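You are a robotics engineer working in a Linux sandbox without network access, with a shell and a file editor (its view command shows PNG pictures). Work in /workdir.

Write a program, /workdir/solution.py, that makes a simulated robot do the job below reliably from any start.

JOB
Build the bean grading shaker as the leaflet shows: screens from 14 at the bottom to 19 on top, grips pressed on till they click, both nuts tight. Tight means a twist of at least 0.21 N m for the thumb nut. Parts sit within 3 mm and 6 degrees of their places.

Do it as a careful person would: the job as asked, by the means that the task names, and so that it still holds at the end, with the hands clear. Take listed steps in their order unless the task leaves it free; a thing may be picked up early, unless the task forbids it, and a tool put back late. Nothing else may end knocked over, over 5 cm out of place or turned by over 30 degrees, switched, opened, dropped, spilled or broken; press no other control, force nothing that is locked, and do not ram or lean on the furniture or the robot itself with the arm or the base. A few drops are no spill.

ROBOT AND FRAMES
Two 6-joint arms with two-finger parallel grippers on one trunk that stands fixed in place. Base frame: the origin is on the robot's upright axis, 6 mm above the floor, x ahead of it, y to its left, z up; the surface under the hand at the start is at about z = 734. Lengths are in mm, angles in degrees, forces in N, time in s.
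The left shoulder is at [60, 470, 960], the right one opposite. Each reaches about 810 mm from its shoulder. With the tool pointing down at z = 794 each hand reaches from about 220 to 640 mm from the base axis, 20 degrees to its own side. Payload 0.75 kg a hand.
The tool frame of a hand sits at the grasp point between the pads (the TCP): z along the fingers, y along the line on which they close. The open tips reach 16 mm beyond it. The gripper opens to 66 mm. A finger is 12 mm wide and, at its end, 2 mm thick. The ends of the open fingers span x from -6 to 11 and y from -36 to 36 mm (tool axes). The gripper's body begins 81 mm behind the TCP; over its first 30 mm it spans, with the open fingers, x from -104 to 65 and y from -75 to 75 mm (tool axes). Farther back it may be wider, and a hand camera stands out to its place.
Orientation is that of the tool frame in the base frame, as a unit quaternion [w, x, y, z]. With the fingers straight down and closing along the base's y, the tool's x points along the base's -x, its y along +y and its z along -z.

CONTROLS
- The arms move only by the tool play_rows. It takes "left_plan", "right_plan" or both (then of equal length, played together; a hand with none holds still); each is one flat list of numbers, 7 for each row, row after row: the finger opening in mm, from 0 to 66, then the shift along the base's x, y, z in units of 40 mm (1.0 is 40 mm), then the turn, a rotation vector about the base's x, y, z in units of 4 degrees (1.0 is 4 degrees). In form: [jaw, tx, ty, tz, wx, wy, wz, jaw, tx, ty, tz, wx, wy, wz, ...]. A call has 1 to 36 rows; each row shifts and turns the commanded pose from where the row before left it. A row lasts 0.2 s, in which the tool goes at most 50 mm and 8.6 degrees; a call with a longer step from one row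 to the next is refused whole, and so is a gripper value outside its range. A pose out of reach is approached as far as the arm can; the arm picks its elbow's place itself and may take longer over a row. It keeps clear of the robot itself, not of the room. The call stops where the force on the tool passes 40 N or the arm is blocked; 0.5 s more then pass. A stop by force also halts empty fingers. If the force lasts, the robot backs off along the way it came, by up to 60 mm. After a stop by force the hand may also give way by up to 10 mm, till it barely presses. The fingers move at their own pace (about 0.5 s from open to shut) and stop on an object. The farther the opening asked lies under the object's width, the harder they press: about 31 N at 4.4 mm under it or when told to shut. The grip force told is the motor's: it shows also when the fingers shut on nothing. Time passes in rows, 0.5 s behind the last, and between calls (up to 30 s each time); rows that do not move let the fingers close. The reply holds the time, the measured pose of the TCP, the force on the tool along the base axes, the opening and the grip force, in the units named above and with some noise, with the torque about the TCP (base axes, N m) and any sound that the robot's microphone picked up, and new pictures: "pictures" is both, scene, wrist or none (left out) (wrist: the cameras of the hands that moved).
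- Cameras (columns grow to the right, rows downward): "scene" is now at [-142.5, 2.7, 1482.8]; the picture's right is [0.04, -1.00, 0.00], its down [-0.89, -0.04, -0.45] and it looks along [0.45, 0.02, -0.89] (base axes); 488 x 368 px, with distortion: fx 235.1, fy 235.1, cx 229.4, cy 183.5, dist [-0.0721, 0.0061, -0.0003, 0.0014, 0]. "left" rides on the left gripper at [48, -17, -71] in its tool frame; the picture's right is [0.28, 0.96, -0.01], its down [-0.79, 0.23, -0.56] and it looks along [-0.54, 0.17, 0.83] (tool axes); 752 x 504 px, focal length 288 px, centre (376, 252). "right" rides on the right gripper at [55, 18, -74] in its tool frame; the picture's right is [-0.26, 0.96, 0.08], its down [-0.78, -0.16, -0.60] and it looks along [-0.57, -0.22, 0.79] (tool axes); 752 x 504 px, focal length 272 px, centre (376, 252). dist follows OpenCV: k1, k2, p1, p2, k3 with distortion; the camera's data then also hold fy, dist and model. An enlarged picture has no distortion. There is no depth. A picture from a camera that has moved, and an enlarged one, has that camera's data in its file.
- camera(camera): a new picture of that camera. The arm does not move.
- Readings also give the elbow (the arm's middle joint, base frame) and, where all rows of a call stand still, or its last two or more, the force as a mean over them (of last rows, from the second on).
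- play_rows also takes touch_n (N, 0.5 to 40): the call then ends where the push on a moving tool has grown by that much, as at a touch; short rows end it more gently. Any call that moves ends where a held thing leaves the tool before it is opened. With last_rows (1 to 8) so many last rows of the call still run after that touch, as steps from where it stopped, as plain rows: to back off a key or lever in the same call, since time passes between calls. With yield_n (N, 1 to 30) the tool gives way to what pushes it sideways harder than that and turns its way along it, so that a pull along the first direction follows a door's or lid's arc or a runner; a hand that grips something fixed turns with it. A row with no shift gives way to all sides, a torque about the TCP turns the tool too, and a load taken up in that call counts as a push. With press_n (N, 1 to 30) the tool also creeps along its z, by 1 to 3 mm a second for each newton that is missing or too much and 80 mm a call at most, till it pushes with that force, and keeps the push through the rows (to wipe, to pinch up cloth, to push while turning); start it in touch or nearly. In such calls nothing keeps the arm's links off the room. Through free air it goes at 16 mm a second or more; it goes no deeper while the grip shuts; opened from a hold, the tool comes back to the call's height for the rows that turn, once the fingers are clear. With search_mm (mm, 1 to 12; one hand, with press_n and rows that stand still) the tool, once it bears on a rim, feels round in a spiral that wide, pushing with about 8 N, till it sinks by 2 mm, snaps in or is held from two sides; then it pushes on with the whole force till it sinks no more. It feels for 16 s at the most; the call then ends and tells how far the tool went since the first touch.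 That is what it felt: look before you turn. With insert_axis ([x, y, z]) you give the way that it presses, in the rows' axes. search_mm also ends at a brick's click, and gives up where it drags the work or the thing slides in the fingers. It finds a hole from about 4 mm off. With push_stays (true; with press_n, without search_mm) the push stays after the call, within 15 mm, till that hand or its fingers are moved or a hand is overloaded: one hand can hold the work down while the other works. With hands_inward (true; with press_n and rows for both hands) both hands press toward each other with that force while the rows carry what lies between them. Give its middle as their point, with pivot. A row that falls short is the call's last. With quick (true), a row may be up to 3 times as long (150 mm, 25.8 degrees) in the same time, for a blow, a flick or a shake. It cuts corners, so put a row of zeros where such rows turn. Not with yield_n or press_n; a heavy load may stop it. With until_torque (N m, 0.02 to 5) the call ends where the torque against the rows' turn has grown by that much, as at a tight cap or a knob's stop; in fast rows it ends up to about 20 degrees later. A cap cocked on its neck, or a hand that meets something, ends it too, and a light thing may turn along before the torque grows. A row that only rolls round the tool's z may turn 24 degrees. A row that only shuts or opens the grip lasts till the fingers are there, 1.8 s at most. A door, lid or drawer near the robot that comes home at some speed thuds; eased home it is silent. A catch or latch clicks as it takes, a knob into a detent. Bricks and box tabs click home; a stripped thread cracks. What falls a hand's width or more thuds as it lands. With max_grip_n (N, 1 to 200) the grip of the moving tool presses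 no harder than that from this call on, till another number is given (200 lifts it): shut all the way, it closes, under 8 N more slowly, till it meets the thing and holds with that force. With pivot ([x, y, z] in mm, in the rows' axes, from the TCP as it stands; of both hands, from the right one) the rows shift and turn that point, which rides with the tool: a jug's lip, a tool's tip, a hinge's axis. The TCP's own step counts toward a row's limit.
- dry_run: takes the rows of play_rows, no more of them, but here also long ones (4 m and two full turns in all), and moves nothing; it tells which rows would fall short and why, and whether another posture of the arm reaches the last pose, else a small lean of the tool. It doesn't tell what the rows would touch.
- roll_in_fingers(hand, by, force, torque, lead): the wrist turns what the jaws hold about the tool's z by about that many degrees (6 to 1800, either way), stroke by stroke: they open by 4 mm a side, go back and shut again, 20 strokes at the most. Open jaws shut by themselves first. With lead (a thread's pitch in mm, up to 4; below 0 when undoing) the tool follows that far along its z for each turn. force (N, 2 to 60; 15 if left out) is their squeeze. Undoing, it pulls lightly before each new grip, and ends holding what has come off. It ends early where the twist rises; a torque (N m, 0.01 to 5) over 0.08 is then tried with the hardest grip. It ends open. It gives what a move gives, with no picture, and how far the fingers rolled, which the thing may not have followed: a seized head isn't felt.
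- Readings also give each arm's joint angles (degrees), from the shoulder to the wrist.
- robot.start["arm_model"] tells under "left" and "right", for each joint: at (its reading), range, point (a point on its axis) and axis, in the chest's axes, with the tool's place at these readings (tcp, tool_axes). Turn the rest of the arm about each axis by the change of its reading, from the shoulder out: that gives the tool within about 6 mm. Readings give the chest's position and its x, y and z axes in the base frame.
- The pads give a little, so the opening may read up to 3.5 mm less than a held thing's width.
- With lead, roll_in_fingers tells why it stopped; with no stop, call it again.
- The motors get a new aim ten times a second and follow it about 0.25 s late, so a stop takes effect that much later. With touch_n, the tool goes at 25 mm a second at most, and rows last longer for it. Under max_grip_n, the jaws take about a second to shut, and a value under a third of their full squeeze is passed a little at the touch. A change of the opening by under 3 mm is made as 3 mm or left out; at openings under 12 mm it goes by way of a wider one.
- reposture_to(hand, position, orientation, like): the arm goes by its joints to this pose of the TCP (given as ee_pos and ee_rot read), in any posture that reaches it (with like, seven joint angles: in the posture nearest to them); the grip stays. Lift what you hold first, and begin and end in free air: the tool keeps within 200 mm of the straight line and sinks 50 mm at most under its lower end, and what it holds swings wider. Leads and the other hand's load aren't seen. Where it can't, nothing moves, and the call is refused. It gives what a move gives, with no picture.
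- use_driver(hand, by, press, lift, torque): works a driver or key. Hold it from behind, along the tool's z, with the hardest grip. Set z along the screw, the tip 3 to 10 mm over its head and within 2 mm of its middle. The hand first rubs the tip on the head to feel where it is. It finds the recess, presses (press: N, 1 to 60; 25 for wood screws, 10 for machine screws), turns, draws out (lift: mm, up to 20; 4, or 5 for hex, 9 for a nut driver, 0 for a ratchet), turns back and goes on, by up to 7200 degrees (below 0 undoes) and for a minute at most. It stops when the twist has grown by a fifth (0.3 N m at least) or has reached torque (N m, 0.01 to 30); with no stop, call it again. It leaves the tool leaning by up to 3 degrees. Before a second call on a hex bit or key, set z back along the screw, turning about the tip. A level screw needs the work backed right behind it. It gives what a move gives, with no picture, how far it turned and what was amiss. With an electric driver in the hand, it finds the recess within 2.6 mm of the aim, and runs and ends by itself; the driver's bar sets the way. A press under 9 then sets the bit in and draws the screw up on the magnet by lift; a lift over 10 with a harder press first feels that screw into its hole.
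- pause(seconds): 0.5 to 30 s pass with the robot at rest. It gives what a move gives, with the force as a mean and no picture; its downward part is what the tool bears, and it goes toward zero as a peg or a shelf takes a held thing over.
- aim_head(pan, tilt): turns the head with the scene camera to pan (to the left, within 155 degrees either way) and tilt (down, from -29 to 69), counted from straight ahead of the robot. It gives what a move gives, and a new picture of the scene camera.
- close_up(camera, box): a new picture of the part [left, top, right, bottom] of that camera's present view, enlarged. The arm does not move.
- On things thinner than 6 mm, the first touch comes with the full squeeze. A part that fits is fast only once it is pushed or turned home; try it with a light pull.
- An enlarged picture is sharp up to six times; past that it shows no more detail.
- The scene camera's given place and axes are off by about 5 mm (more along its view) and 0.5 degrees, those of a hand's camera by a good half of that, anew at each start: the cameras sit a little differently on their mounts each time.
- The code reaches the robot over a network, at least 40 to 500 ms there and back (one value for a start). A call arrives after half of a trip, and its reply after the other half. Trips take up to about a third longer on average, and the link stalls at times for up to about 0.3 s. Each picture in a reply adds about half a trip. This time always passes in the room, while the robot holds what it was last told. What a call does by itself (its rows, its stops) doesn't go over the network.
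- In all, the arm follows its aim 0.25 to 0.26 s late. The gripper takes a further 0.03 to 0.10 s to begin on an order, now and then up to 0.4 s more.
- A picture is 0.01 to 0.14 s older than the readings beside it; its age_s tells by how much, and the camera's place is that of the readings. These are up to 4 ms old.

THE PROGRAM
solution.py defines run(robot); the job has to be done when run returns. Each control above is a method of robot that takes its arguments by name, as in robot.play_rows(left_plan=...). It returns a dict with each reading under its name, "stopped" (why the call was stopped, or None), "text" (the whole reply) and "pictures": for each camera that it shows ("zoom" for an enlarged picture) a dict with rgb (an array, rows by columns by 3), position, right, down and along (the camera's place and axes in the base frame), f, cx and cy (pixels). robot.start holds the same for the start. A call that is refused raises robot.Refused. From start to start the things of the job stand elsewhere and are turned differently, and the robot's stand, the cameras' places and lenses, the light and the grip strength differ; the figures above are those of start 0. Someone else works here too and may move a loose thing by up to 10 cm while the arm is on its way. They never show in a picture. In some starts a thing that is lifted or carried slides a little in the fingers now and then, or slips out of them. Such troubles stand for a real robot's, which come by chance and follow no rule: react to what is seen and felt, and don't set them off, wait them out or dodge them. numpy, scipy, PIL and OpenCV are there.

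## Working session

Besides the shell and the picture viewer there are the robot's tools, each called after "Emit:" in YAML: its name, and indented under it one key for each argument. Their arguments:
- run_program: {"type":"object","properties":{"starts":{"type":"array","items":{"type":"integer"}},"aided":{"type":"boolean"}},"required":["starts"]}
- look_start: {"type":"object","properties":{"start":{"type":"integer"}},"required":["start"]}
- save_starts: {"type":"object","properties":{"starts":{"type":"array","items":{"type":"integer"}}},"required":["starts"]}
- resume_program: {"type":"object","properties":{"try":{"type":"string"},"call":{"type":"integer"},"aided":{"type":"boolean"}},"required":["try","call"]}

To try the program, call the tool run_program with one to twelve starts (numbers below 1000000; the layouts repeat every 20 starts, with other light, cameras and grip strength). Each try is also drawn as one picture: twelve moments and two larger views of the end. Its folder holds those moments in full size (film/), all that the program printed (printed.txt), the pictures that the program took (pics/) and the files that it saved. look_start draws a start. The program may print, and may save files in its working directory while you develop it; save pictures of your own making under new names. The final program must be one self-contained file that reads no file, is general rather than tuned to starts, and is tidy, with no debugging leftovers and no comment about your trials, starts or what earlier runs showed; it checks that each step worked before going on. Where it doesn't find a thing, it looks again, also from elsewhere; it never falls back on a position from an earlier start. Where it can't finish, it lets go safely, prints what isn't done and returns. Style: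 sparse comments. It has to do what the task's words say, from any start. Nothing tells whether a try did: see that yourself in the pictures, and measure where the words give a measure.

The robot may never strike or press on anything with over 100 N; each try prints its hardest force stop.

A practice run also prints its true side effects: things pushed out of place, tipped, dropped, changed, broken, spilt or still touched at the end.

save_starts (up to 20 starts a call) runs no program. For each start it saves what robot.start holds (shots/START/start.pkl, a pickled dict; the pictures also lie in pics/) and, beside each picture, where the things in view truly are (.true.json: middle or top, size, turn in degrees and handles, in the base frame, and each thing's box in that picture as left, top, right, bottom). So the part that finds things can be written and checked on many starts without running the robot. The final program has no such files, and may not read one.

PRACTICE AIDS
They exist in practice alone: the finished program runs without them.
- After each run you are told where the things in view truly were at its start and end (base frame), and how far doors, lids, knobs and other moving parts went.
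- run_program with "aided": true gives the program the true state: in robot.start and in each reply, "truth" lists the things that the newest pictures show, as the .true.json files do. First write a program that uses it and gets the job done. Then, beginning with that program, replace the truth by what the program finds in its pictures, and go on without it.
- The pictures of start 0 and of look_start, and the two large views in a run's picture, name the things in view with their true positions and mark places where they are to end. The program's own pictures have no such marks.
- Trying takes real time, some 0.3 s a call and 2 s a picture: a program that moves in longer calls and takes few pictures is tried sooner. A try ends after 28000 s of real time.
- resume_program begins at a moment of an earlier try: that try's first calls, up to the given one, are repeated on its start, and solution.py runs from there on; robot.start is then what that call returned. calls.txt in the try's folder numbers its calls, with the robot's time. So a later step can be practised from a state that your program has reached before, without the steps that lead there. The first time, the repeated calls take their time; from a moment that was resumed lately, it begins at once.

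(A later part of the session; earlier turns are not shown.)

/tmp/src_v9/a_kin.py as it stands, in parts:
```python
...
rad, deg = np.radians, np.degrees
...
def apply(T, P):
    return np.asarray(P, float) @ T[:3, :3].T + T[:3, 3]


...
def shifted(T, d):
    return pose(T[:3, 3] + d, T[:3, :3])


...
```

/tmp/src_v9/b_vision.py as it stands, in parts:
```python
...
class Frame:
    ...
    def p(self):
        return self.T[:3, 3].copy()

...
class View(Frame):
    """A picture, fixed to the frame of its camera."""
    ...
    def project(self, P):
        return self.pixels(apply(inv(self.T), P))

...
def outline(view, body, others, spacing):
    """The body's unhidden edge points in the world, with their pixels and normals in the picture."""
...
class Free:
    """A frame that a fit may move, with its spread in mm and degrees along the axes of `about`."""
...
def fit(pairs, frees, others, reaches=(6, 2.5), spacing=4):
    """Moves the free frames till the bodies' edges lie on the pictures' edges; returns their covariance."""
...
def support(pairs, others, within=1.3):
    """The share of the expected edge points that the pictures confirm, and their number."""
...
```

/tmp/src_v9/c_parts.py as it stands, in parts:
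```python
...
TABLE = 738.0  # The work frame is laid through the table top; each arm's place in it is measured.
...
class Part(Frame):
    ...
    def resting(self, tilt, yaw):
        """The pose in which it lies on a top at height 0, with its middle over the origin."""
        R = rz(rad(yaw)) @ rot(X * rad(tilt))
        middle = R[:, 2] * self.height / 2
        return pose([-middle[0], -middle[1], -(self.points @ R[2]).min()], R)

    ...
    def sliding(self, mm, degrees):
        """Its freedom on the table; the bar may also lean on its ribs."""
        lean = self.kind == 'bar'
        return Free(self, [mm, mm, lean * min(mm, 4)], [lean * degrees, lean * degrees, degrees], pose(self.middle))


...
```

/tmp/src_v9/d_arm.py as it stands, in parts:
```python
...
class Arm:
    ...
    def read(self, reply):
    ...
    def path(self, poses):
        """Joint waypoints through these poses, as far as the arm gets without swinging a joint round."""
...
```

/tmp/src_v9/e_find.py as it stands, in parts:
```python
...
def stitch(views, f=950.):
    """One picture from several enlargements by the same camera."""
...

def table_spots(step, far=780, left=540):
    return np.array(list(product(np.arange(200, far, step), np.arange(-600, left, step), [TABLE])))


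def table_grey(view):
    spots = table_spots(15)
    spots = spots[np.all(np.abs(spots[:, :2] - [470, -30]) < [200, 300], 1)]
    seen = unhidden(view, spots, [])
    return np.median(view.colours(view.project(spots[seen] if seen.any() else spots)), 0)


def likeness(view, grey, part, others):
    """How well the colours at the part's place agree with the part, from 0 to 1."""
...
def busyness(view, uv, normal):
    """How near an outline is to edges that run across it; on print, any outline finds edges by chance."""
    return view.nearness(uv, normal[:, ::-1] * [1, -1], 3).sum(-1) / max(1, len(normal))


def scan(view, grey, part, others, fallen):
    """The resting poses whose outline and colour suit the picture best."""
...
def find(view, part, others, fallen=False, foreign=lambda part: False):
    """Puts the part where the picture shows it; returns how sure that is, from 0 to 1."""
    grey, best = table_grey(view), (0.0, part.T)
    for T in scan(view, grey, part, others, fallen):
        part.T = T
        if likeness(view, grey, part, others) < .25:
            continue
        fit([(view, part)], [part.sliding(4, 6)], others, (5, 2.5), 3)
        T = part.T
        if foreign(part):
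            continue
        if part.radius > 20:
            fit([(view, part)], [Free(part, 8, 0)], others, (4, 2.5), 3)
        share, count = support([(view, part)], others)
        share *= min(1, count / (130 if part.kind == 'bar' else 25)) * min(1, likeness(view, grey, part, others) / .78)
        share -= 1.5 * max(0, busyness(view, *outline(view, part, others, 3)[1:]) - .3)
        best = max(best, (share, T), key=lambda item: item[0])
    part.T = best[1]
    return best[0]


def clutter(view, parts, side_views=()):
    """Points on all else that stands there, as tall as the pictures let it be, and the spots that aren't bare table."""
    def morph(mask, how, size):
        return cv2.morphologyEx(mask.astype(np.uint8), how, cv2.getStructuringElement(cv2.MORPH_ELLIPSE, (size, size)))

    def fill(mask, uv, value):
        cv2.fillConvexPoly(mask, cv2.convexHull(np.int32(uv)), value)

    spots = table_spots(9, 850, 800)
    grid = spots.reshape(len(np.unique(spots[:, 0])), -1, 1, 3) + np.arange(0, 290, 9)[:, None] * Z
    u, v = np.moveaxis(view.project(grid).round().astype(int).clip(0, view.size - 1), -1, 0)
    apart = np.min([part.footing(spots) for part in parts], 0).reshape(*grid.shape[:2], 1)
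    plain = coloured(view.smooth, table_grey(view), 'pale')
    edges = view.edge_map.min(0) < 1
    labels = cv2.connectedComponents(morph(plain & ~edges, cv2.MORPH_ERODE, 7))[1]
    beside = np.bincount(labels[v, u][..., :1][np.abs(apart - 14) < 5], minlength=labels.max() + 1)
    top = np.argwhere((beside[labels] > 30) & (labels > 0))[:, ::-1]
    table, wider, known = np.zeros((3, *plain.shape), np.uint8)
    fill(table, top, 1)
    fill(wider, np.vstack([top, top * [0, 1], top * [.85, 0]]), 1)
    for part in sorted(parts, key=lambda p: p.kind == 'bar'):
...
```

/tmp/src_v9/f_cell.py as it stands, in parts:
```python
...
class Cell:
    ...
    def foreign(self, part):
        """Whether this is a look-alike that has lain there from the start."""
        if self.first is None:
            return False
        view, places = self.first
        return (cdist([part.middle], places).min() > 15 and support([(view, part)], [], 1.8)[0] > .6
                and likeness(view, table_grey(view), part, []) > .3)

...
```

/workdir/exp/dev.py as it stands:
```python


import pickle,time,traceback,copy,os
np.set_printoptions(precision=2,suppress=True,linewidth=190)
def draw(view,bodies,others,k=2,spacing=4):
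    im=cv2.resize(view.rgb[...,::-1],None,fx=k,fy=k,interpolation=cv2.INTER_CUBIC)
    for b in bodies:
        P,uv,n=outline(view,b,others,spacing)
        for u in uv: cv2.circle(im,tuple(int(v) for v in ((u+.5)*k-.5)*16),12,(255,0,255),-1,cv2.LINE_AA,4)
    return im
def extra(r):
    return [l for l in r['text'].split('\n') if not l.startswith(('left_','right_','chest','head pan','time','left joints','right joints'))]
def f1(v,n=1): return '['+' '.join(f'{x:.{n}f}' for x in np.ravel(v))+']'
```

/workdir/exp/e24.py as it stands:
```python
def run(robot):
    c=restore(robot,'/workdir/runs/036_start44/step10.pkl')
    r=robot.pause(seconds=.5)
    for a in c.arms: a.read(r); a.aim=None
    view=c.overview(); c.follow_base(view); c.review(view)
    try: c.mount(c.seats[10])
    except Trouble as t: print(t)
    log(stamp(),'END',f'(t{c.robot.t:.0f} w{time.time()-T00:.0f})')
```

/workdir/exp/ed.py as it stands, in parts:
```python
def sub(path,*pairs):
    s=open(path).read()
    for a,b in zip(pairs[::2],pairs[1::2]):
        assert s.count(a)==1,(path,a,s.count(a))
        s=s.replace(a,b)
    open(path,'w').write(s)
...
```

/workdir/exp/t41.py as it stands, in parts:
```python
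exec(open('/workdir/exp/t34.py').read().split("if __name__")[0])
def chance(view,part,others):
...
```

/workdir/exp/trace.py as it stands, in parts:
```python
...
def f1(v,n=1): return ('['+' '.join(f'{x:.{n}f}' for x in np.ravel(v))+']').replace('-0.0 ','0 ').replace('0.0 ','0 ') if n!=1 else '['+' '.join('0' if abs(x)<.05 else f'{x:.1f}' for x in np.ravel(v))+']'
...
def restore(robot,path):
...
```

View /workdir/runs/041_start94/r0531.jpg

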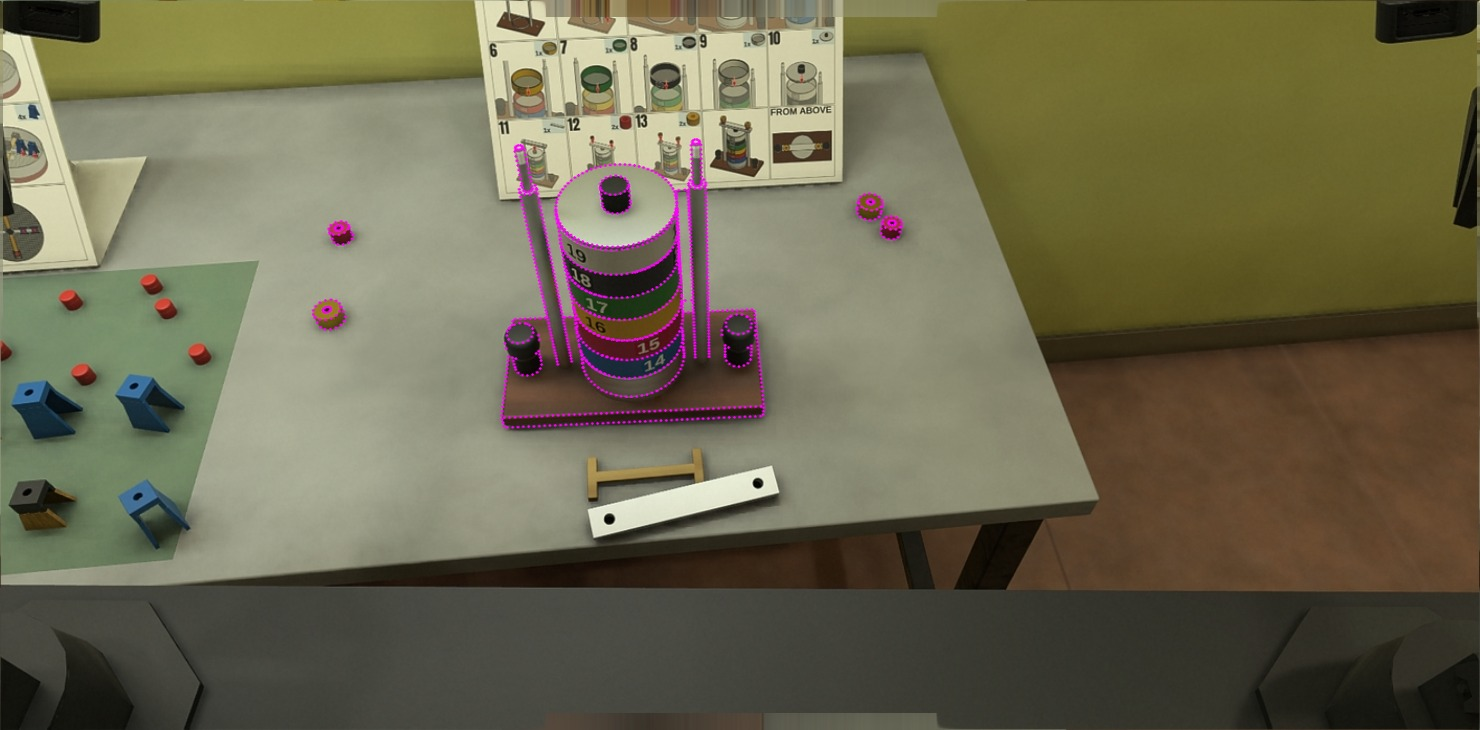

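View /workdir/runs/041_start94/film.png

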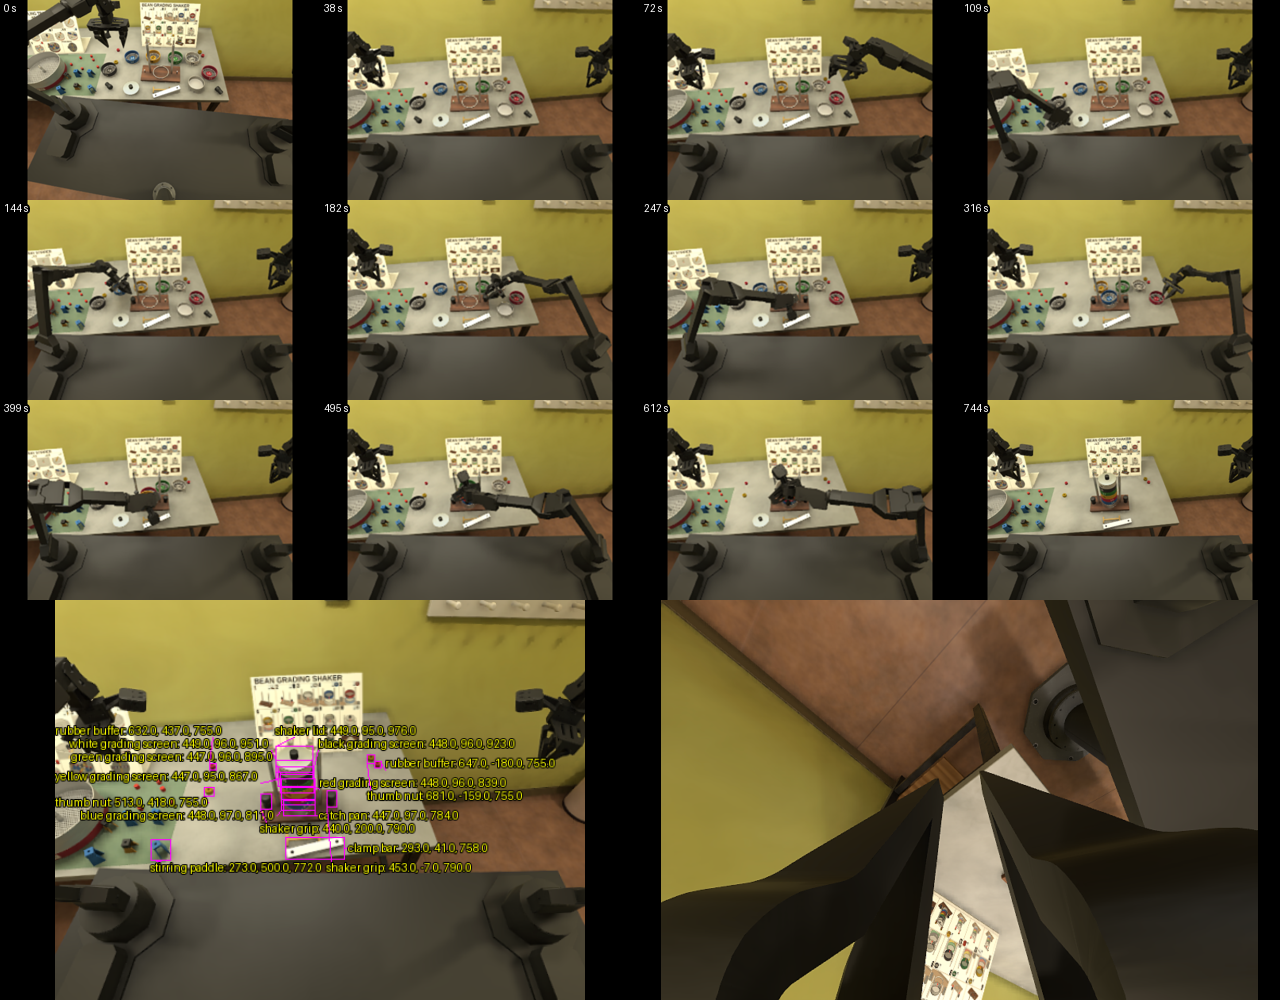

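```bash
cd /workdir && cat exp/t34.py; ls runs/041_start94/pics | tail -60 | head -30; cat src/b_vision.py | sed -n 1,338p
```

```text
import glob,sys,os
os.chdir('/tmp')
for f in sorted(glob.glob('/workdir/src/*.py'))+['/workdir/exp/dev.py']: exec(compile(open(f).read(),f,'exec'))
src=open('/workdir/exp/trace.py').read()
exec(src[src.index('class Spy'):src.index('J=[None]')]+src[src.index('def restore'):src.index('def sv1')]); T00=time.time()
def pickcost(c,part): return min(c.picking(a,part,G)[0] for (_,G),a in product(holds(part),c.arms))
if __name__=='__main__':
  rng=np.random.default_rng(int(sys.argv[1])); 
  ds=sorted(glob.glob('/workdir/runs/0[23][058]_start*/step12.pkl'))[int(sys.argv[1])::2]
  for d in ds:
    for k in (0,1,0,1,0,1,3,4,5,6,7,8,9,10,11,12,13,14):
        f=d.replace('step12',f'step{k}')
        if not os.path.exists(f): continue
        c=restore(None,f); seat=c.seats[k]
        found=[p for p in c.parts if p.name==seat.name and p.parent is None]
        if not found: continue
        part=c.loose(seat); T=part.T; m=part.middle
        for _ in range(300):
            a=rng.uniform(0,7); part.T=pose(m+rz(a)@X*rng.uniform(40,100),rz(rad(rng.uniform(-60,60))))@pose(-m)@T
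            P=apply(part.T,part.points)
            if min(p.footing(P).min() for p in c.parts if p is not part)>10 and cdist(P[::5,:2],c.uneven[:,:2]).min()>10 and part.middle[0]<700 and part.middle[0]>280 and min(norm(part.middle[:2]-s[:2]) for s in SHOULDER.values())<730: break
        else: continue
        cost=pickcost(c,part); out=''
        if cost>30:
            all_=c.parts; fix=[]
            for o in all_:
                if o is not part and o.parent is None and norm(o.middle-part.middle)<260:
                    c.parts=[p for p in all_ if not p.rides_on(o)]
                    if pickcost(c,part)<12: fix.append(o.name)
            c.parts=[part]; out=f'{f1(part.middle[:2],0)} axis {deg(np.arctan2(*part.T[1::-1,2])):.0f} alone {pickcost(c,part):.1f} fix {fix}'
        print(d[-14:-11],k,part.kind,f'{cost:.0f}',out,flush=True)
588_zoom.json
588_zoom.png
589_zoom.json
589_zoom.png
590_zoom.json
590_zoom.png
591_zoom.json
591_zoom.png
592_zoom.json
592_zoom.png
593_zoom.json
593_zoom.png
594_zoom.json
594_zoom.png
595_zoom.json
595_zoom.png
596_zoom.json
596_zoom.png
597_zoom.json
597_zoom.png
598_zoom.json
598_zoom.png
599_zoom.json
599_zoom.png
600_zoom.json
600_zoom.png
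601_zoom.json
601_zoom.png
602_zoom.json
602_zoom.png

# ---------------------------------------------------------------- shapes and edge fitting

def along(a, b, step):
    n = max(1, int(norm(b - a) / step))
    t = (np.arange(n)[:, None] + .5) / n
    return a + t * (b - a), np.tile(unit(b - a), (n, 1))


class Lathe:
    """A solid of revolution; profile rows are (radius, height, makes a visible crease)."""

    def __init__(self, profile, x=0.0):
        self.profile = np.array(profile, float)
        self.at = np.array([x, 0, 0.])
        r, z = self.profile[:, :2].T
        self.middle = self.at + Z * (z.min() + z.max()) / 2
        self.reach = np.hypot(r.max(), np.ptp(z) / 2)

    def edges(self, eye, step):
        out = []
        e = eye - self.at
        for r, z, crease in self.profile:
            if crease:
                a = np.linspace(0, 2 * np.pi, max(10, int(2 * np.pi * r / step)), endpoint=False)
                c, s = np.cos(a), np.sin(a)
                out.append((self.at + np.c_[r * c, r * s, z + 0 * a], np.c_[-s, c, 0 * a]))
        for (r0, z0, _), (r1, z1, _) in zip(self.profile, self.profile[1:]):
            if z1 - z0 < .3 * step:
                continue
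            c = (r0 + (r1 - r0) / (z1 - z0) * (e[2] - z0)) / max(np.hypot(e[0], e[1]), 1e-6)
            for sign in (-1, 1) if abs(c) < .97 else ():
                a = np.arctan2(e[1], e[0]) + sign * np.arccos(c)
                u = np.array([np.cos(a), np.sin(a), 0])
                out.append(along(self.at + r0 * u + z0 * Z, self.at + r1 * u + z1 * Z, step))
        return out

    def blocks(self, P, D, grow):
        P = P - self.at
        hit = np.zeros(len(P), bool)
        least = .5 / norm(D, axis=1)
        with np.errstate(all='ignore'):
            for (r0, z0, _), (r1, z1, _) in zip(self.profile, self.profile[1:]):
                if z0 == z1:
                    t = (z0 - P[:, 2]) / D[:, 2]
                    r = norm(P[:, :2] + t[:, None] * D[:, :2], axis=1)
                    hit |= (t > least) & (t < 1) & (r > min(r0, r1)) & (r < max(r0, r1))
                    continue
                k = (r1 - r0) / (z1 - z0)
                r = r0 + k * (P[:, 2] - z0) + np.sign(z1 - z0) * grow
                a = D[:, 0] ** 2 + D[:, 1] ** 2 - (k * D[:, 2]) ** 2
                b = P[:, 0] * D[:, 0] + P[:, 1] * D[:, 1] - r * k * D[:, 2]
                root = np.sqrt(b * b - a * (P[:, 0] ** 2 + P[:, 1] ** 2 - r * r))
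                for t in ((-b - root) / a, (-b + root) / a):
                    z = P[:, 2] + t * D[:, 2]
                    hit |= (t > least) & (t < 1) & (z > min(z0, z1)) & (z < max(z0, z1))
        return hit

    def cloud(self, step):
        out = [np.zeros((0, 3))]
        for a, b in zip(self.profile, self.profile[1:]):
            if b[1] > a[1]:
                for r, z in np.linspace(a[:2], b[:2], 2 + int((b[1] - a[1]) / step))[int(a[1] > 0):]:
                    t = np.linspace(0, 2 * np.pi, max(6, int(2 * np.pi * r / step)), endpoint=False)
                    out.append(self.at + np.c_[r * np.cos(t), r * np.sin(t), z + 0 * t])
        return np.vstack(out)


class Hull:
    """A convex solid; lines are its visible edges as pairs of corner numbers."""

    def __init__(self, corners, lines=()):
        self.corners = np.array(corners, float)
        self.lines = lines
        self.planes = np.unique(ConvexHull(self.corners).equations.round(5), axis=0)
        self.middle = (self.corners.min(0) + self.corners.max(0)) / 2
        self.reach = norm(self.corners - self.middle, axis=1).max()

    def edges(self, eye, step):
        return [along(self.corners[i], self.corners[j], step) for i, j in self.lines]

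    def distance(self, P):
        return (P @ self.planes[:, :3].T + self.planes[:, 3]).max(1)

    def blocks(self, P, D, grow):
        if self.distance(P[:1] + D[:1])[0] < 8:
            return np.zeros(len(P), bool)
        d = P @ self.planes[:, :3].T + self.planes[:, 3] - grow
        v = D @ self.planes[:, :3].T + 1e-12
        t = -d / v
        return np.where(v < 0, t, 0).max(1).clip(0) < np.where(v > 0, t, 1).min(1).clip(None, 1)

    def cloud(self, step):
        return np.vstack([self.corners] + [P for P, _ in self.edges(None, step)])


BOX_LINES = [(i, i + k) for i in range(8) for k in (1, 2, 4) if not i & k]


def box(xs, ys, zs, lines=()):
    return Hull([(x, y, z) for x in xs for y in ys for z in zs], lines)


class Frame:
    def __init__(self, T, parent=None, shapes=(), name=''):
        self.local, self.parent, self.shapes, self.name = T, parent, shapes, name

    @property
    def T(self):
        return self.local if self.parent is None else self.parent.T @ self.local

    @T.setter
    def T(self, T):
        self.local = T if self.parent is None else inv(self.parent.T) @ T

    @property
    def p(self):
        return self.T[:3, 3].copy()

    def attach(self, parent):
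        T = self.T
        self.parent = parent
        self.T = T

    def rides_on(self, other):
        return self is other or (self.parent is not None and self.parent.rides_on(other))


class View(Frame):
    """A picture, fixed to the frame of its camera."""

    def __init__(self, picture, camera, blockers=()):
        super().__init__(np.eye(4), camera)
        self.blockers = blockers
        self.rgb = np.ascontiguousarray(picture['rgb'])
        self.smooth = cv2.GaussianBlur(self.rgb.astype(np.float32), (0, 0), .7)
        self.f = float(picture['f'])
        self.centre = np.array([picture['cx'] - .5, picture['cy'] - .5], np.float32)
        self.size = np.array(self.rgb.shape[1::-1])

    def freeze(self):
        """Keeps the picture where it was taken when the robot moves on."""
        self.attach(None)
        self.blockers = [Frame(inv(self.T) @ b.T, self, b.shapes) for b in self.blockers]
        return self

    def pixels(self, C):
        return self.f * C[..., :2] / np.maximum(C[..., 2:], 1) + self.centre

    def project(self, P):
        return self.pixels(apply(inv(self.T), P))

    def inside(self, uv, border=3):
        return np.all((uv > border) & (uv < self.size - 1 - border), axis=-1)

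    def on_level(self, uv, z):
        d = (np.asarray(uv, float) - self.centre) / self.f
        d = np.concatenate([d, np.ones_like(d[..., :1])], -1) @ self.T[:3, :3].T
        return self.p + d * ((z - self.p[2]) / d[..., 2:])

    def colours(self, uv):
        uv = np.asarray(uv, np.float32)
        flat = uv.reshape(-1, uv.shape[-2], 2)
        out = cv2.remap(self.smooth, flat, None, cv2.INTER_LINEAR, borderMode=cv2.BORDER_REPLICATE)
        return out.reshape(*uv.shape[:-1], 3)

    @cached_property
    def edge_map(self):
        """How far each pixel is from an edge, for eight edge directions."""
        root = np.sqrt(self.smooth + 12) * 22
        gx, gy = cv2.Sobel(root, -1, 1, 0) / 8, cv2.Sobel(root, -1, 0, 1) / 8
        best = np.argmax(gx * gx + gy * gy, 2)[..., None]
        gx, gy = np.take_along_axis(gx, best, 2)[..., 0], np.take_along_axis(gy, best, 2)[..., 0]
        low = max(1.5, 2.5 * np.median(np.hypot(gx, gy)))
        edge = cv2.Canny((gx * 50).astype(np.int16), (gy * 50).astype(np.int16), 50 * low, 90 * low, None, True) > 0
        angle = np.arctan2(gy, gx)
        masks = [edge & (np.abs(np.sin(angle - k * np.pi / 8)) < .33) for k in range(8)]
        return np.array([cv2.distanceTransform((~m).astype(np.uint8), cv2.DIST_L2, 3) for m in masks], np.float16)

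    def nearness(self, uv, normal, spread):
        way = np.round(np.arctan2(normal[:, 1], normal[:, 0]) * 8 / np.pi).astype(int) % 8
        u, v = (uv[..., 0] + .5).astype(np.int32), (uv[..., 1] + .5).astype(np.int32)
        uc, vc = u.clip(0, self.size[0] - 1), v.clip(0, self.size[1] - 1)
        distance = self.edge_map[way, vc, uc].astype(np.float32)
        return np.where((u == uc) & (v == vc), 1 / (1 + (distance / spread) ** 2), .35)


def unhidden(view, P, bodies):
    eye = view.p
    ok = view.inside(view.project(P)) & ((P - eye) @ view.T[:3, 2] > 15)
    for body in dict.fromkeys([*bodies, *view.blockers]) if ok.any() else ():
        back = inv(body.T)
        Q = apply(back, P)
        D = apply(back, eye) - Q
        for s in body.shapes:
            t = (np.sum((s.middle - Q) * D, 1) / np.sum(D * D, 1)).clip(0, 1)
            near = np.flatnonzero(ok & (norm(Q + t[:, None] * D - s.middle, axis=1) < s.reach + 1))
            if len(near):
                ok[near] = ~s.blocks(Q[near], D[near], -.03)
    return ok


def outline(view, body, others, spacing):
    """The body's unhidden edge points in the world, with their pixels and normals in the picture."""
    T = body.T
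    e = apply(inv(T), view.p)
    lines = [line for s in body.shapes for line in s.edges(e, max(.6, spacing * norm(e - s.middle) / view.f))]
    P = apply(T, np.vstack([a for a, _ in lines]))
    ok = unhidden(view, P, [body, *others])
    P, tangent = P[ok], np.vstack([b for _, b in lines])[ok] @ T[:3, :3].T
    uv = view.project(P)
    return P, uv, unit((view.project(P + .1 * tangent) - uv)[:, ::-1] * [1, -1])


def edge_candidates(view, uv, normal, reach, keep=5):
    """Offsets along each normal at which the colour changes, and how clearly."""
    s = np.arange(-reach - 1.5, reach + 1.6, .5)
    line = uv[:, None] + s[:, None] * normal[:, None]
    side = (normal[:, ::-1] * [1, -1])[:, None]
    c = sum(view.colours(line + k * side) for k in (-1.3, 0, 1.3)) / 3
    g = norm(c[:, 2:] - c[:, :-2], axis=2)
    clear = g * np.sqrt(130 / (c[:, 1:-1].mean(2) + 20))
    lo, mid, hi = g[:, :-2], g[:, 1:-1], g[:, 2:]
    peak = (mid > lo) & (mid >= hi)
    offset = s[2:-2] + .25 * (lo - hi) / np.minimum(lo - 2 * mid + hi, -1e-6) * peak
    strength = np.where(peak, (clear[:, 1:-1] - 2.5).clip(0), 0)
    best = np.argsort(-strength, 1)[:, :keep]
    strength = np.take_along_axis(strength, best, 1)
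    return np.take_along_axis(offset, best, 1), strength / (strength + 6)


class Free:
    """A frame that a fit may move, with its spread in mm and degrees along the axes of `about`."""

    def __init__(self, frame, mm, degrees, about=None):
        self.frame, self.first = frame, frame.local
        self.offset = np.eye(4) if about is None else inv(frame.T) @ about
        self.sigma = np.r_[np.ones(3) * mm, rad(np.ones(3) * degrees)] + 1e-6
        self.x = np.zeros(6)

    def set(self, x):
        self.x = x
        self.frame.local = self.first @ self.offset @ pose(x[:3], rot(x[3:])) @ inv(self.offset)

    def sign(self, view, body):
        return int(body.rides_on(self.frame)) - int(view.rides_on(self.frame))

    def slopes(self, P, g):
        A = self.frame.T @ self.offset
        R = A[:3, :3] @ rot(-self.x[3:])
        return np.c_[g @ R, np.cross(P - A[:3, 3], g) @ R]


def fit(pairs, frees, others, reaches=(6, 2.5), spacing=4):
    """Moves the free frames till the bodies' edges lie on the pictures' edges; returns their covariance."""
    prior = 1 / np.concatenate([f.sigma for f in frees]) ** 2
    H = np.diag(prior)
    for reach in reaches:
        seen = []
        for view, body in pairs:
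            P, uv, n = outline(view, body, others, spacing)
            if len(P):
                offset, strength = edge_candidates(view, uv, n, reach)
                strength /= 1 + len(P) * (.04 * view.f / norm(P.mean(0) - view.p)) ** 2
                seen.append((view, body, apply(inv(body.T), P), n, np.sum(uv * n, 1)[:, None] + offset, strength))
        for width in np.geomspace(reach * .6, max(.5, reach * .2), 5):
            x = np.concatenate([f.x for f in frees])
            H, b = np.diag(prior), -prior * x
            for view, body, local, n, targets, strength in seen:
                P, V = apply(body.T, local), view.T
                C = apply(inv(V), P)
                miss = targets - np.sum(view.pixels(C) * n, 1)[:, None]
                weight = strength / (1 + (miss / width) ** 2 / 2) ** 2
                pick = np.argmax(weight, 1)[:, None]
                miss, weight = np.take_along_axis(miss, pick, 1)[:, 0], np.take_along_axis(weight, pick, 1)[:, 0]
                depth = np.maximum(C[:, 2:], 10)
                g = (np.c_[n, -np.sum(n * C[:, :2] / depth, 1)] * view.f / depth) @ V[:3, :3].T
                signs = [f.sign(view, body) for f in frees]
                columns = np.flatnonzero(np.repeat(signs, 6))
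                if len(columns):
                    J = np.hstack([s * f.slopes(P, g) for s, f in zip(signs, frees) if s])
                    H[np.ix_(columns, columns)] += J.T @ (J * weight[:, None])
                    b[columns] += J.T @ (weight * miss)
            for f, part in zip(frees, (x + np.linalg.solve(H, b)).reshape(-1, 6)):
                f.set(part)
    return np.linalg.inv(H)


def support(pairs, others, within=1.3):
    """The share of the expected edge points that the pictures confirm, and their number."""
    good = []
    for view, body in pairs:
        P, uv, n = outline(view, body, others, 3)
        if len(P):
            offset, strength = edge_candidates(view, uv, n, within + 1, 2)
            good.append(((np.abs(offset) < within) & (strength > .2)).any(1))
    good = np.concatenate(good) if good else np.zeros(0)
    return (good.mean() if len(good) else 0.0), len(good)


def search(pairs, free, others, tries=3000, points=260, seed=0):
    """A coarse search over one frame's whole spread, by annealed sampling."""
    rng = np.random.default_rng(seed)
    free.set(np.zeros(6))
    A = free.frame.T @ free.offset
    groups = {}
    for view, body in pairs:
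        if free.sign(view, body):
            P, _, n = outline(view, body, others, 4)
            groups.setdefault((view, free.sign(view, body)), []).append(np.c_[apply(inv(A), P), n])
    groups = {key: np.vstack(rows) for key, rows in groups.items()}
    total = sum(len(rows) for rows in groups.values())
    if total < 8:
        return 0.0
    groups = {key: rows[rng.random(len(rows)) < points / total].astype(np.float32) for key, rows in groups.items()}
    total = sum(len(rows) for rows in groups.values())
    x = rng.normal(size=(tries, 6)) * free.sigma
    x[0] = 0
    for spread in (10, 7, 5, 3.5, 2.5, 1.8, 1.5):
        R = rot(x[:, 3:])
        score = np.zeros(len(x))
        for (view, sign), rows in groups.items():
            M = inv(view.T) @ A
            turn = R if sign > 0 else R.transpose(0, 2, 1)
            move = x[:, :3] if sign > 0 else -np.einsum('kij,kj->ki', turn, x[:, :3])
            C = rows[:, :3] @ (M[:3, :3] @ turn).transpose(0, 2, 1).astype(np.float32)
            C += apply(M, move)[:, None].astype(np.float32)
            score += view.nearness(view.pixels(C), rows[:, 3:], spread).sum(1) / total
        score -= .002 * np.sum((x / free.sigma) ** 2, 1)
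        order = np.argsort(-score)
        best, top = x[order[0]], score[order[0]]
        elite = x[order[:tries // 40]]
        a, b, c = rng.integers(len(elite), size=(3, tries // 2))
        x = elite[a] + (elite[b] - elite[c]) * rng.uniform(0, .6, (len(a), 1))
        x = np.vstack([elite, x + rng.normal(size=x.shape) * free.sigma * .012 * spread])
    free.set(best)
    return top
```

```bash
cd /workdir && ls runs/041_start94/pics | tail -16; cat runs/041_start94/pics/610_zoom.json; cat > exp/t43.py <<'E'
__name__='x'
exec(open('/workdir/exp/t34.py').read())
import json
def load(c,path):
    j=json.load(open(path.replace('.png','.json')))
    return View(dict(rgb=cv2.imread(path)[...,::-1],f=j['f'],cx=j['cx'],cy=j['cy']),c.head,c.links)
d='/workdir/runs/041_start94'
c=restore(None,d+'/step10.pkl')
fs=sorted(glob.glob(d+'/pics/*_zoom.png'))[-7:-1]; print(fs)
view=stitch([load(c,f) for f in fs])
bar=[p for p in c.parts if p.kind=='bar'][0]; c.parts.remove(bar)
grey=table_grey(view); part=bar; others=c.parts
for T in scan(view,grey,part,others,True):
    part.T=T; l=likeness(view,grey,part,others)
    fit([(view, part)], [part.sliding(4, 6)], others, (5, 2.5), 3)
    print(f1(T[:3,3],0),f1(part.middle,0),round(deg(np.arccos(part.T[2,2]))),round(deg(np.arctan2(part.T[1,0],part.T[0,0]))),'like %.2f %.2f'%(l,likeness(view,grey,part,others)),'foreign',c.foreign(part),'%.2f %d'%support([(c.first[0],part)],[],1.8),'%.2f %d'%support([(view,part)],others),'busy %.2f'%busyness(view,*outline(view,part,others,3)[1:]))
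E
OPENBLAS_NUM_THREADS=1 python3 exp/t43.py
```

```text
610_zoom.json
610_zoom.png
611_zoom.json
611_zoom.png
612_zoom.json
612_zoom.png
613_zoom.json
613_zoom.png
614_zoom.json
614_zoom.png
615_zoom.json
615_zoom.png
616_zoom.json
616_zoom.png
617_zoom.json
617_zoom.png
{"position": [-127.7, 0.1, 1499.4], "right": [0.0013, -1.0, 0.0], "down": [-0.766, -0.001, -0.6428], "along": [0.6428, 0.0008, -0.766], "f": 851.9, "cx": -182.0, "cy": 20.7, "age_s": 0.045}['/workdir/runs/041_start94/pics/611_zoom.png', '/workdir/runs/041_start94/pics/612_zoom.png', '/workdir/runs/041_start94/pics/613_zoom.png', '/workdir/runs/041_start94/pics/614_zoom.png', '/workdir/runs/041_start94/pics/615_zoom.png', '/workdir/runs/041_start94/pics/616_zoom.png']
[605 46 754] [604 52 754] 90 -176 like 1.00 1.00 foreign False 0.50 206 0.93 106 busy 0.19
[580 43 754] [583 51 757] 89 -176 like 1.00 1.00 foreign False 0.44 209 0.98 95 busy 0.13
[558 43 754] [557 50 754] 90 -177 like 0.00 0.00 foreign True 0.75 193 0.94 127 busy 0.11
[577 179 754] [578 185 757] 90 -165 like 1.00 1.00 foreign True 0.81 206 0.93 90 busy 0.16
[559 189 754] [557 195 754] 90 -164 like 0.00 0.00 foreign True 0.68 144 1.00 3 busy 0.11
[539 184 754] [538 190 754] 90 -164 like 0.00 0.00 foreign True 0.85 138 0.00 0 busy 0.00
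[592 28 754] [592 36 754] 91 -179 like 0.00 0.00 foreign False 0.77 186 1.00 27 busy 0.15
[578 28 754] [577 35 754] 90 -179 like 0.00 0.00 foreign False 0.78 192 1.00 29 busy 0.07
[550 28 754] [550 34 754] 90 -179 like 0.00 0.00 foreign False 0.83 195 1.00 37 busy 0.03
[572 189 754] [570 195 754] 93 -160 like 0.00 0.00 foreign True 0.67 206 0.45 47 busy 0.13
[595 196 754] [592 205 754] 90 -163 like 0.00 0.00 foreign True 0.75 203 0.56 16 busy 0.12
[685 33 754] [685 40 754] 89 -177 like 1.00 1.00 foreign True 0.71 194 0.75 75 busy 0.32
[581 196 754] [580 202 754] 90 -165 like 0.00 0.00 foreign False 0.55 132 1.00 4 busy 0.47
[653 31 754] [653 38 755] 90 -177 like 0.00 0.00 foreign True 0.65 197 0.81 52 busy 0.18
```

```bash
cd /workdir && cat exp/t41.py; echo ------; cat exp/t42.py; head -22 src/a_kin.py; cat exp/ed.py
```

```text
exec(open('/workdir/exp/t34.py').read().split("if __name__")[0])
def chance(view,part,others):
    P,uv,n=outline(view,part,others,3)
    return view.nearness(uv,n[:,::-1]*[1,-1],3).mean() if len(P) else 0
rows=[]
fs={f.split('start')[1].split('/')[0]:f for f in sorted(glob.glob('/workdir/runs/0[234]*_start*/step0.pkl'))}
for st,f in list(fs.items())[int(sys.argv[1])::2]:
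    c=restore(None,f)
    if c.first is None: continue
    view=c.first[0]; grey=table_grey(view)
    for row in dict.fromkeys(KIT):
        mine=[p for p in c.parts if p.name==row[1]]; others=[p for p in c.parts if p.name!=row[1]]; part=Part(*row,c.scale,np.eye(4))
        for k,T in enumerate(scan(view,grey,part,others,row[0]=='bar')[:3 if part.radius>20 else 99]):
            part.T=T
            if likeness(view,grey,part,others)<.25: continue
            fit([(view, part)], [part.sliding(4, 6)], others, (5, 2.5), 3); sh,n=support([(view,part)],others)
            d=[norm(p.middle-part.middle) for p in mine]+[99]
            rows.append((st,row[0],k,int(np.argmin(d))+KIT.index(row) if min(d)<45 else -1,sh*min(1,n/(130 if row[0]=='bar' else 25)),likeness(view,grey,part,others),chance(view,part,others),part.middle,n,part.T[2,2]))
pickle.dump(rows,open(f'/tmp/r{sys.argv[1]}.pkl','wb'))
------
import pickle,numpy as np
R=sum([pickle.load(open(f'/tmp/r{i}.pkl','rb')) for i in (0,1)],[])
sc=lambda r:r[4]*min(1,r[5]/.78)-1.5*max(0,r[6]-.3)
fm=lambda r:f'{r[0]}#{r[2]}({r[7][0]:.0f},{r[7][1]:.0f}) {sc(r):.2f}={r[4]:.2f}/{r[5]:.2f}/{r[6]:.2f}'+(f' n{r[8]} {r[9]:.0f}' if r[1]=='bar' else '')
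for kind in ('grip','nut','buffer','bar','lid','screen','pan','base'):
    true={}
    for r in R:
        if r[1]==kind and r[3]>=0 and sc(r)>sc(true.get((r[0],r[3]),[0]*7)): true[r[0],r[3]]=r
    T=list(true.values()); F=sorted([r for r in R if r[1]==kind and r[3]<0],key=lambda r:-sc(r))
    print(kind,len(T)); print(' worst',*map(fm,sorted(T,key=sc)[:3])); print(' rank',*map(fm,sorted(T,key=lambda r:-r[2])[:3])); print(' chance',*map(fm,sorted(T,key=lambda r:-r[6])[:3])); print(' false',*map(fm,F[:4]))
"""Builds the bean grading shaker: grips, pan, screens 14 to 19, lid, clamp bar, buffers and thumb nuts."""
from contextlib import suppress
from functools import cached_property
from itertools import product

import cv2
import numpy as np
from scipy.ndimage import binary_erosion, binary_opening
from scipy.sparse.csgraph import dijkstra
from scipy.spatial import ConvexHull, KDTree
from scipy.spatial.distance import cdist
from scipy.spatial.transform import Rotation

X, Y, Z = np.eye(3)
rad, deg = np.radians, np.degrees
norm, inv = np.linalg.norm, np.linalg.inv


def unit(v):
    v = np.asarray(v, float)
    return v / np.maximum(norm(v, axis=-1, keepdims=True), 1e-12)

def sub(path,*pairs):
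    s=open(path).read()
    for a,b in zip(pairs[::2],pairs[1::2]):
        assert s.count(a)==1,(path,a,s.count(a))
        s=s.replace(a,b)
    open(path,'w').write(s)
def between(path,a,b,new):
    s=open(path).read(); i=s.index(a); j=s.index(b,i) if b else len(s)
    open(path,'w').write(s[:i]+new+s[j:])
```

```bash
cd /workdir && python3 - <<'E'
exec(open('exp/ed.py').read())
if 'def covered' not in open('src/e_find.py').read():
  sub('src/a_kin.py',"from contextlib import suppress\n","from contextlib import suppress\nfrom copy import copy\n")
  sub('src/e_find.py',
'''    def morph(mask, how, size):
        return cv2.morphologyEx(mask.astype(np.uint8), how, cv2.getStructuringElement(cv2.MORPH_ELLIPSE, (size, size)))

    def fill(mask, uv, value):
        cv2.fillConvexPoly(mask, cv2.convexHull(np.int32(uv)), value)

''','',
'''def table_spots(''','''def morph(mask, how, size):
    return cv2.morphologyEx(mask.astype(np.uint8), how, cv2.getStructuringElement(cv2.MORPH_ELLIPSE, (size, size)))


def fill(mask, uv, value):
    cv2.fillConvexPoly(mask, cv2.convexHull(np.int32(uv)), value)


def covered(view, parts):
    """The pixels that these parts and their outlines take up."""
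    mask = np.zeros(view.rgb.shape[:2], np.uint8)
    for part in parts:
        for cloud in filter(len, (shape.cloud(5) for shape in part.shapes)):
            fill(mask, view.project(apply(part.T, cloud)), 1)
    return morph(mask, cv2.MORPH_DILATE, 7) > 0


def table_spots(''',
'''    grey, best = table_grey(view), (0.0, part.T)
    for T in scan(view, grey, part, others, fallen):
''','''    grey, taken, rest, best = table_grey(view), covered(view, others), copy(view), (0.0, part.T)
    rest.edge_map = np.where(taken, np.float16(4), view.edge_map)
    for T in scan(rest, grey, part, others, fallen):
''',
'''        share, count = support([(view, part)], others)
''','''        _, uv, normal = outline(view, part, others, 3)
        u, v = uv.round().astype(int).T
        share, count = support([(view, part)], others)[0], np.sum(~taken[v, u])
''',
"busyness(view, *outline(view, part, others, 3)[1:]) - .3","busyness(view, uv, normal) - .3")
E
cat > exp/t43.py <<'E'
__name__='x'
exec(open('/workdir/exp/t34.py').read())
import json
def load(c,path):
    j=json.load(open(path.replace('.png','.json')))
    return View(dict(rgb=cv2.imread(path)[...,::-1],f=j['f'],cx=j['cx'],cy=j['cy']),c.head,c.links)
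d='/workdir/runs/041_start94'
c=restore(None,d+'/step10.pkl')
fs=sorted(glob.glob(d+'/pics/*_zoom.png'))[-7:-1]
view=stitch([load(c,f) for f in fs])
bar=[p for p in c.parts if p.kind=='bar'][0]; c.parts.remove(bar)
grey=table_grey(view); part=bar; others=c.parts
import copy as C
taken=covered(view,others); rest=C.copy(view); rest.edge_map=np.where(taken,np.float16(4),view.edge_map)
for T in scan(rest,grey,part,others,True):
    part.T=T; l=likeness(view,grey,part,others)
    fit([(view, part)], [part.sliding(4, 6)], others, (5, 2.5), 3)
    u,v=outline(view,part,others,3)[1].round().astype(int).T
    print(f1(T[:3,3],0),f1(part.middle,0),round(deg(np.arccos(part.T[2,2]))),round(deg(np.arctan2(part.T[1,0],part.T[0,0]))),'like %.2f %.2f'%(l,likeness(view,grey,part,others)),'foreign',c.foreign(part),'%.2f %d'%support([(c.first[0],part)],[],1.8),'%.2f %d'%support([(view,part)],others),np.sum(~taken[v,u]),'busy %.2f'%busyness(view,*outline(view,part,others,3)[1:]))
copy=C.copy
t=time.time(); print(find(view,part,others,True,c.foreign),part.middle,time.time()-t)
E
sed -i 's/import pickle,time,traceback,copy,os/import pickle,time,traceback,os/' exp/dev.py; grep -n "copy\." exp/trace.py exp/full.py exp/e2*.py | head -3; OPENBLAS_NUM_THREADS=1 python3 exp/t43.py
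```

```text
[298 42 741] [299 43 749] 14 -74 like 1.00 1.00 foreign False 0.33 245 0.75 245 245 busy 0.13
[776 276 754] [775 281 752] 86 -166 like 0.00 1.00 foreign True 0.63 115 0.63 115 115 busy 0.25
[269 36 754] [263 35 754] 90 -85 like 0.00 0.00 foreign False 0.63 237 0.63 237 237 busy 0.08
[272 13 754] [265 12 754] 90 -84 like 0.00 0.00 foreign False 0.58 237 0.63 237 237 busy 0.07
[761 274 754] [759 279 752] 87 -168 like 0.00 0.00 foreign False 0.68 159 0.57 159 159 busy 0.25
[267 58 754] [260 56 754] 90 -84 like 0.00 0.00 foreign False 0.62 237 0.62 237 237 busy 0.09
[749 269 754] [747 274 753] 85 -166 like 0.00 1.00 foreign False 0.57 127 0.55 127 127 busy 0.23
[274 -12 754] [268 -10 754] 90 -84 like 0.00 0.00 foreign False 0.55 237 0.58 237 237 busy 0.07
[262 32 741] [261 33 747] 5 -84 like 0.45 0.45 foreign False 0.59 237 0.54 237 237 busy 0.09
[265 10 741] [265 10 748] 3 -84 like 0.50 0.50 foreign False 0.43 237 0.45 237 237 busy 0.09
[260 48 741] [260 46 747] 6 -84 like 0.41 0.41 foreign False 0.57 237 0.59 237 237 busy 0.11
[740 -147 754] [739 -140 752] 95 180 like 1.00 1.00 foreign False 0.43 188 0.34 188 172 busy 0.10
[778 -121 754] [776 -127 752] 85 -4 like 0.00 1.00 foreign False 0.50 118 0.40 118 118 busy 0.23
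[271 47 754] [266 44 754] 86 -71 like 0.41 0.50 foreign False 0.20 251 0.29 251 251 busy 0.13
0.746938775510204 [298.69  42.97 748.77] 22.24501061439514
```

```bash
cd /workdir && sed -n '1,12p' exp/t43.py > exp/t44.py && cat >> exp/t44.py <<'E'
ims=[]
for z,lean in ((0,0),(0,1),(3,1),(5,0)):
    part.T=shifted(part.resting(0,-74),[299,42,TABLE+z])
    fit([(view, part)], [part.sliding(4, 6) if lean else Free(part,[4,4,0],[0,0,6])], others, (5, 2.5), 3)
    print(z,lean,part.middle,deg(np.arccos(part.T[2,2].clip(-1,1))),support([(view,part)],others))
    u,v=(view.project(part.middle)*3).astype(int)
    ims.append(draw(view,[part],others,3,6)[v-170:v+150,u-320:u+320])
cv2.imwrite('/tmp/a.png',np.vstack([np.hstack(ims[:2]),np.hstack(ims[2:])]))
E
OPENBLAS_NUM_THREADS=1 python3 exp/t44.py
```

```text
0 0 [297.86  42.66 744.64] 0.0 (np.float64(0.5324675324675324), 231)
0 1 [299.72  43.11 747.02] 14.810859730207708 (np.float64(0.7292576419213974), 229)
3 1 [298.79  43.03 748.62] 14.519783380261753 (np.float64(0.746938775510204), 245)
5 0 [297.91  42.75 749.64] 0.0 (np.float64(0.4700854700854701), 234)
```

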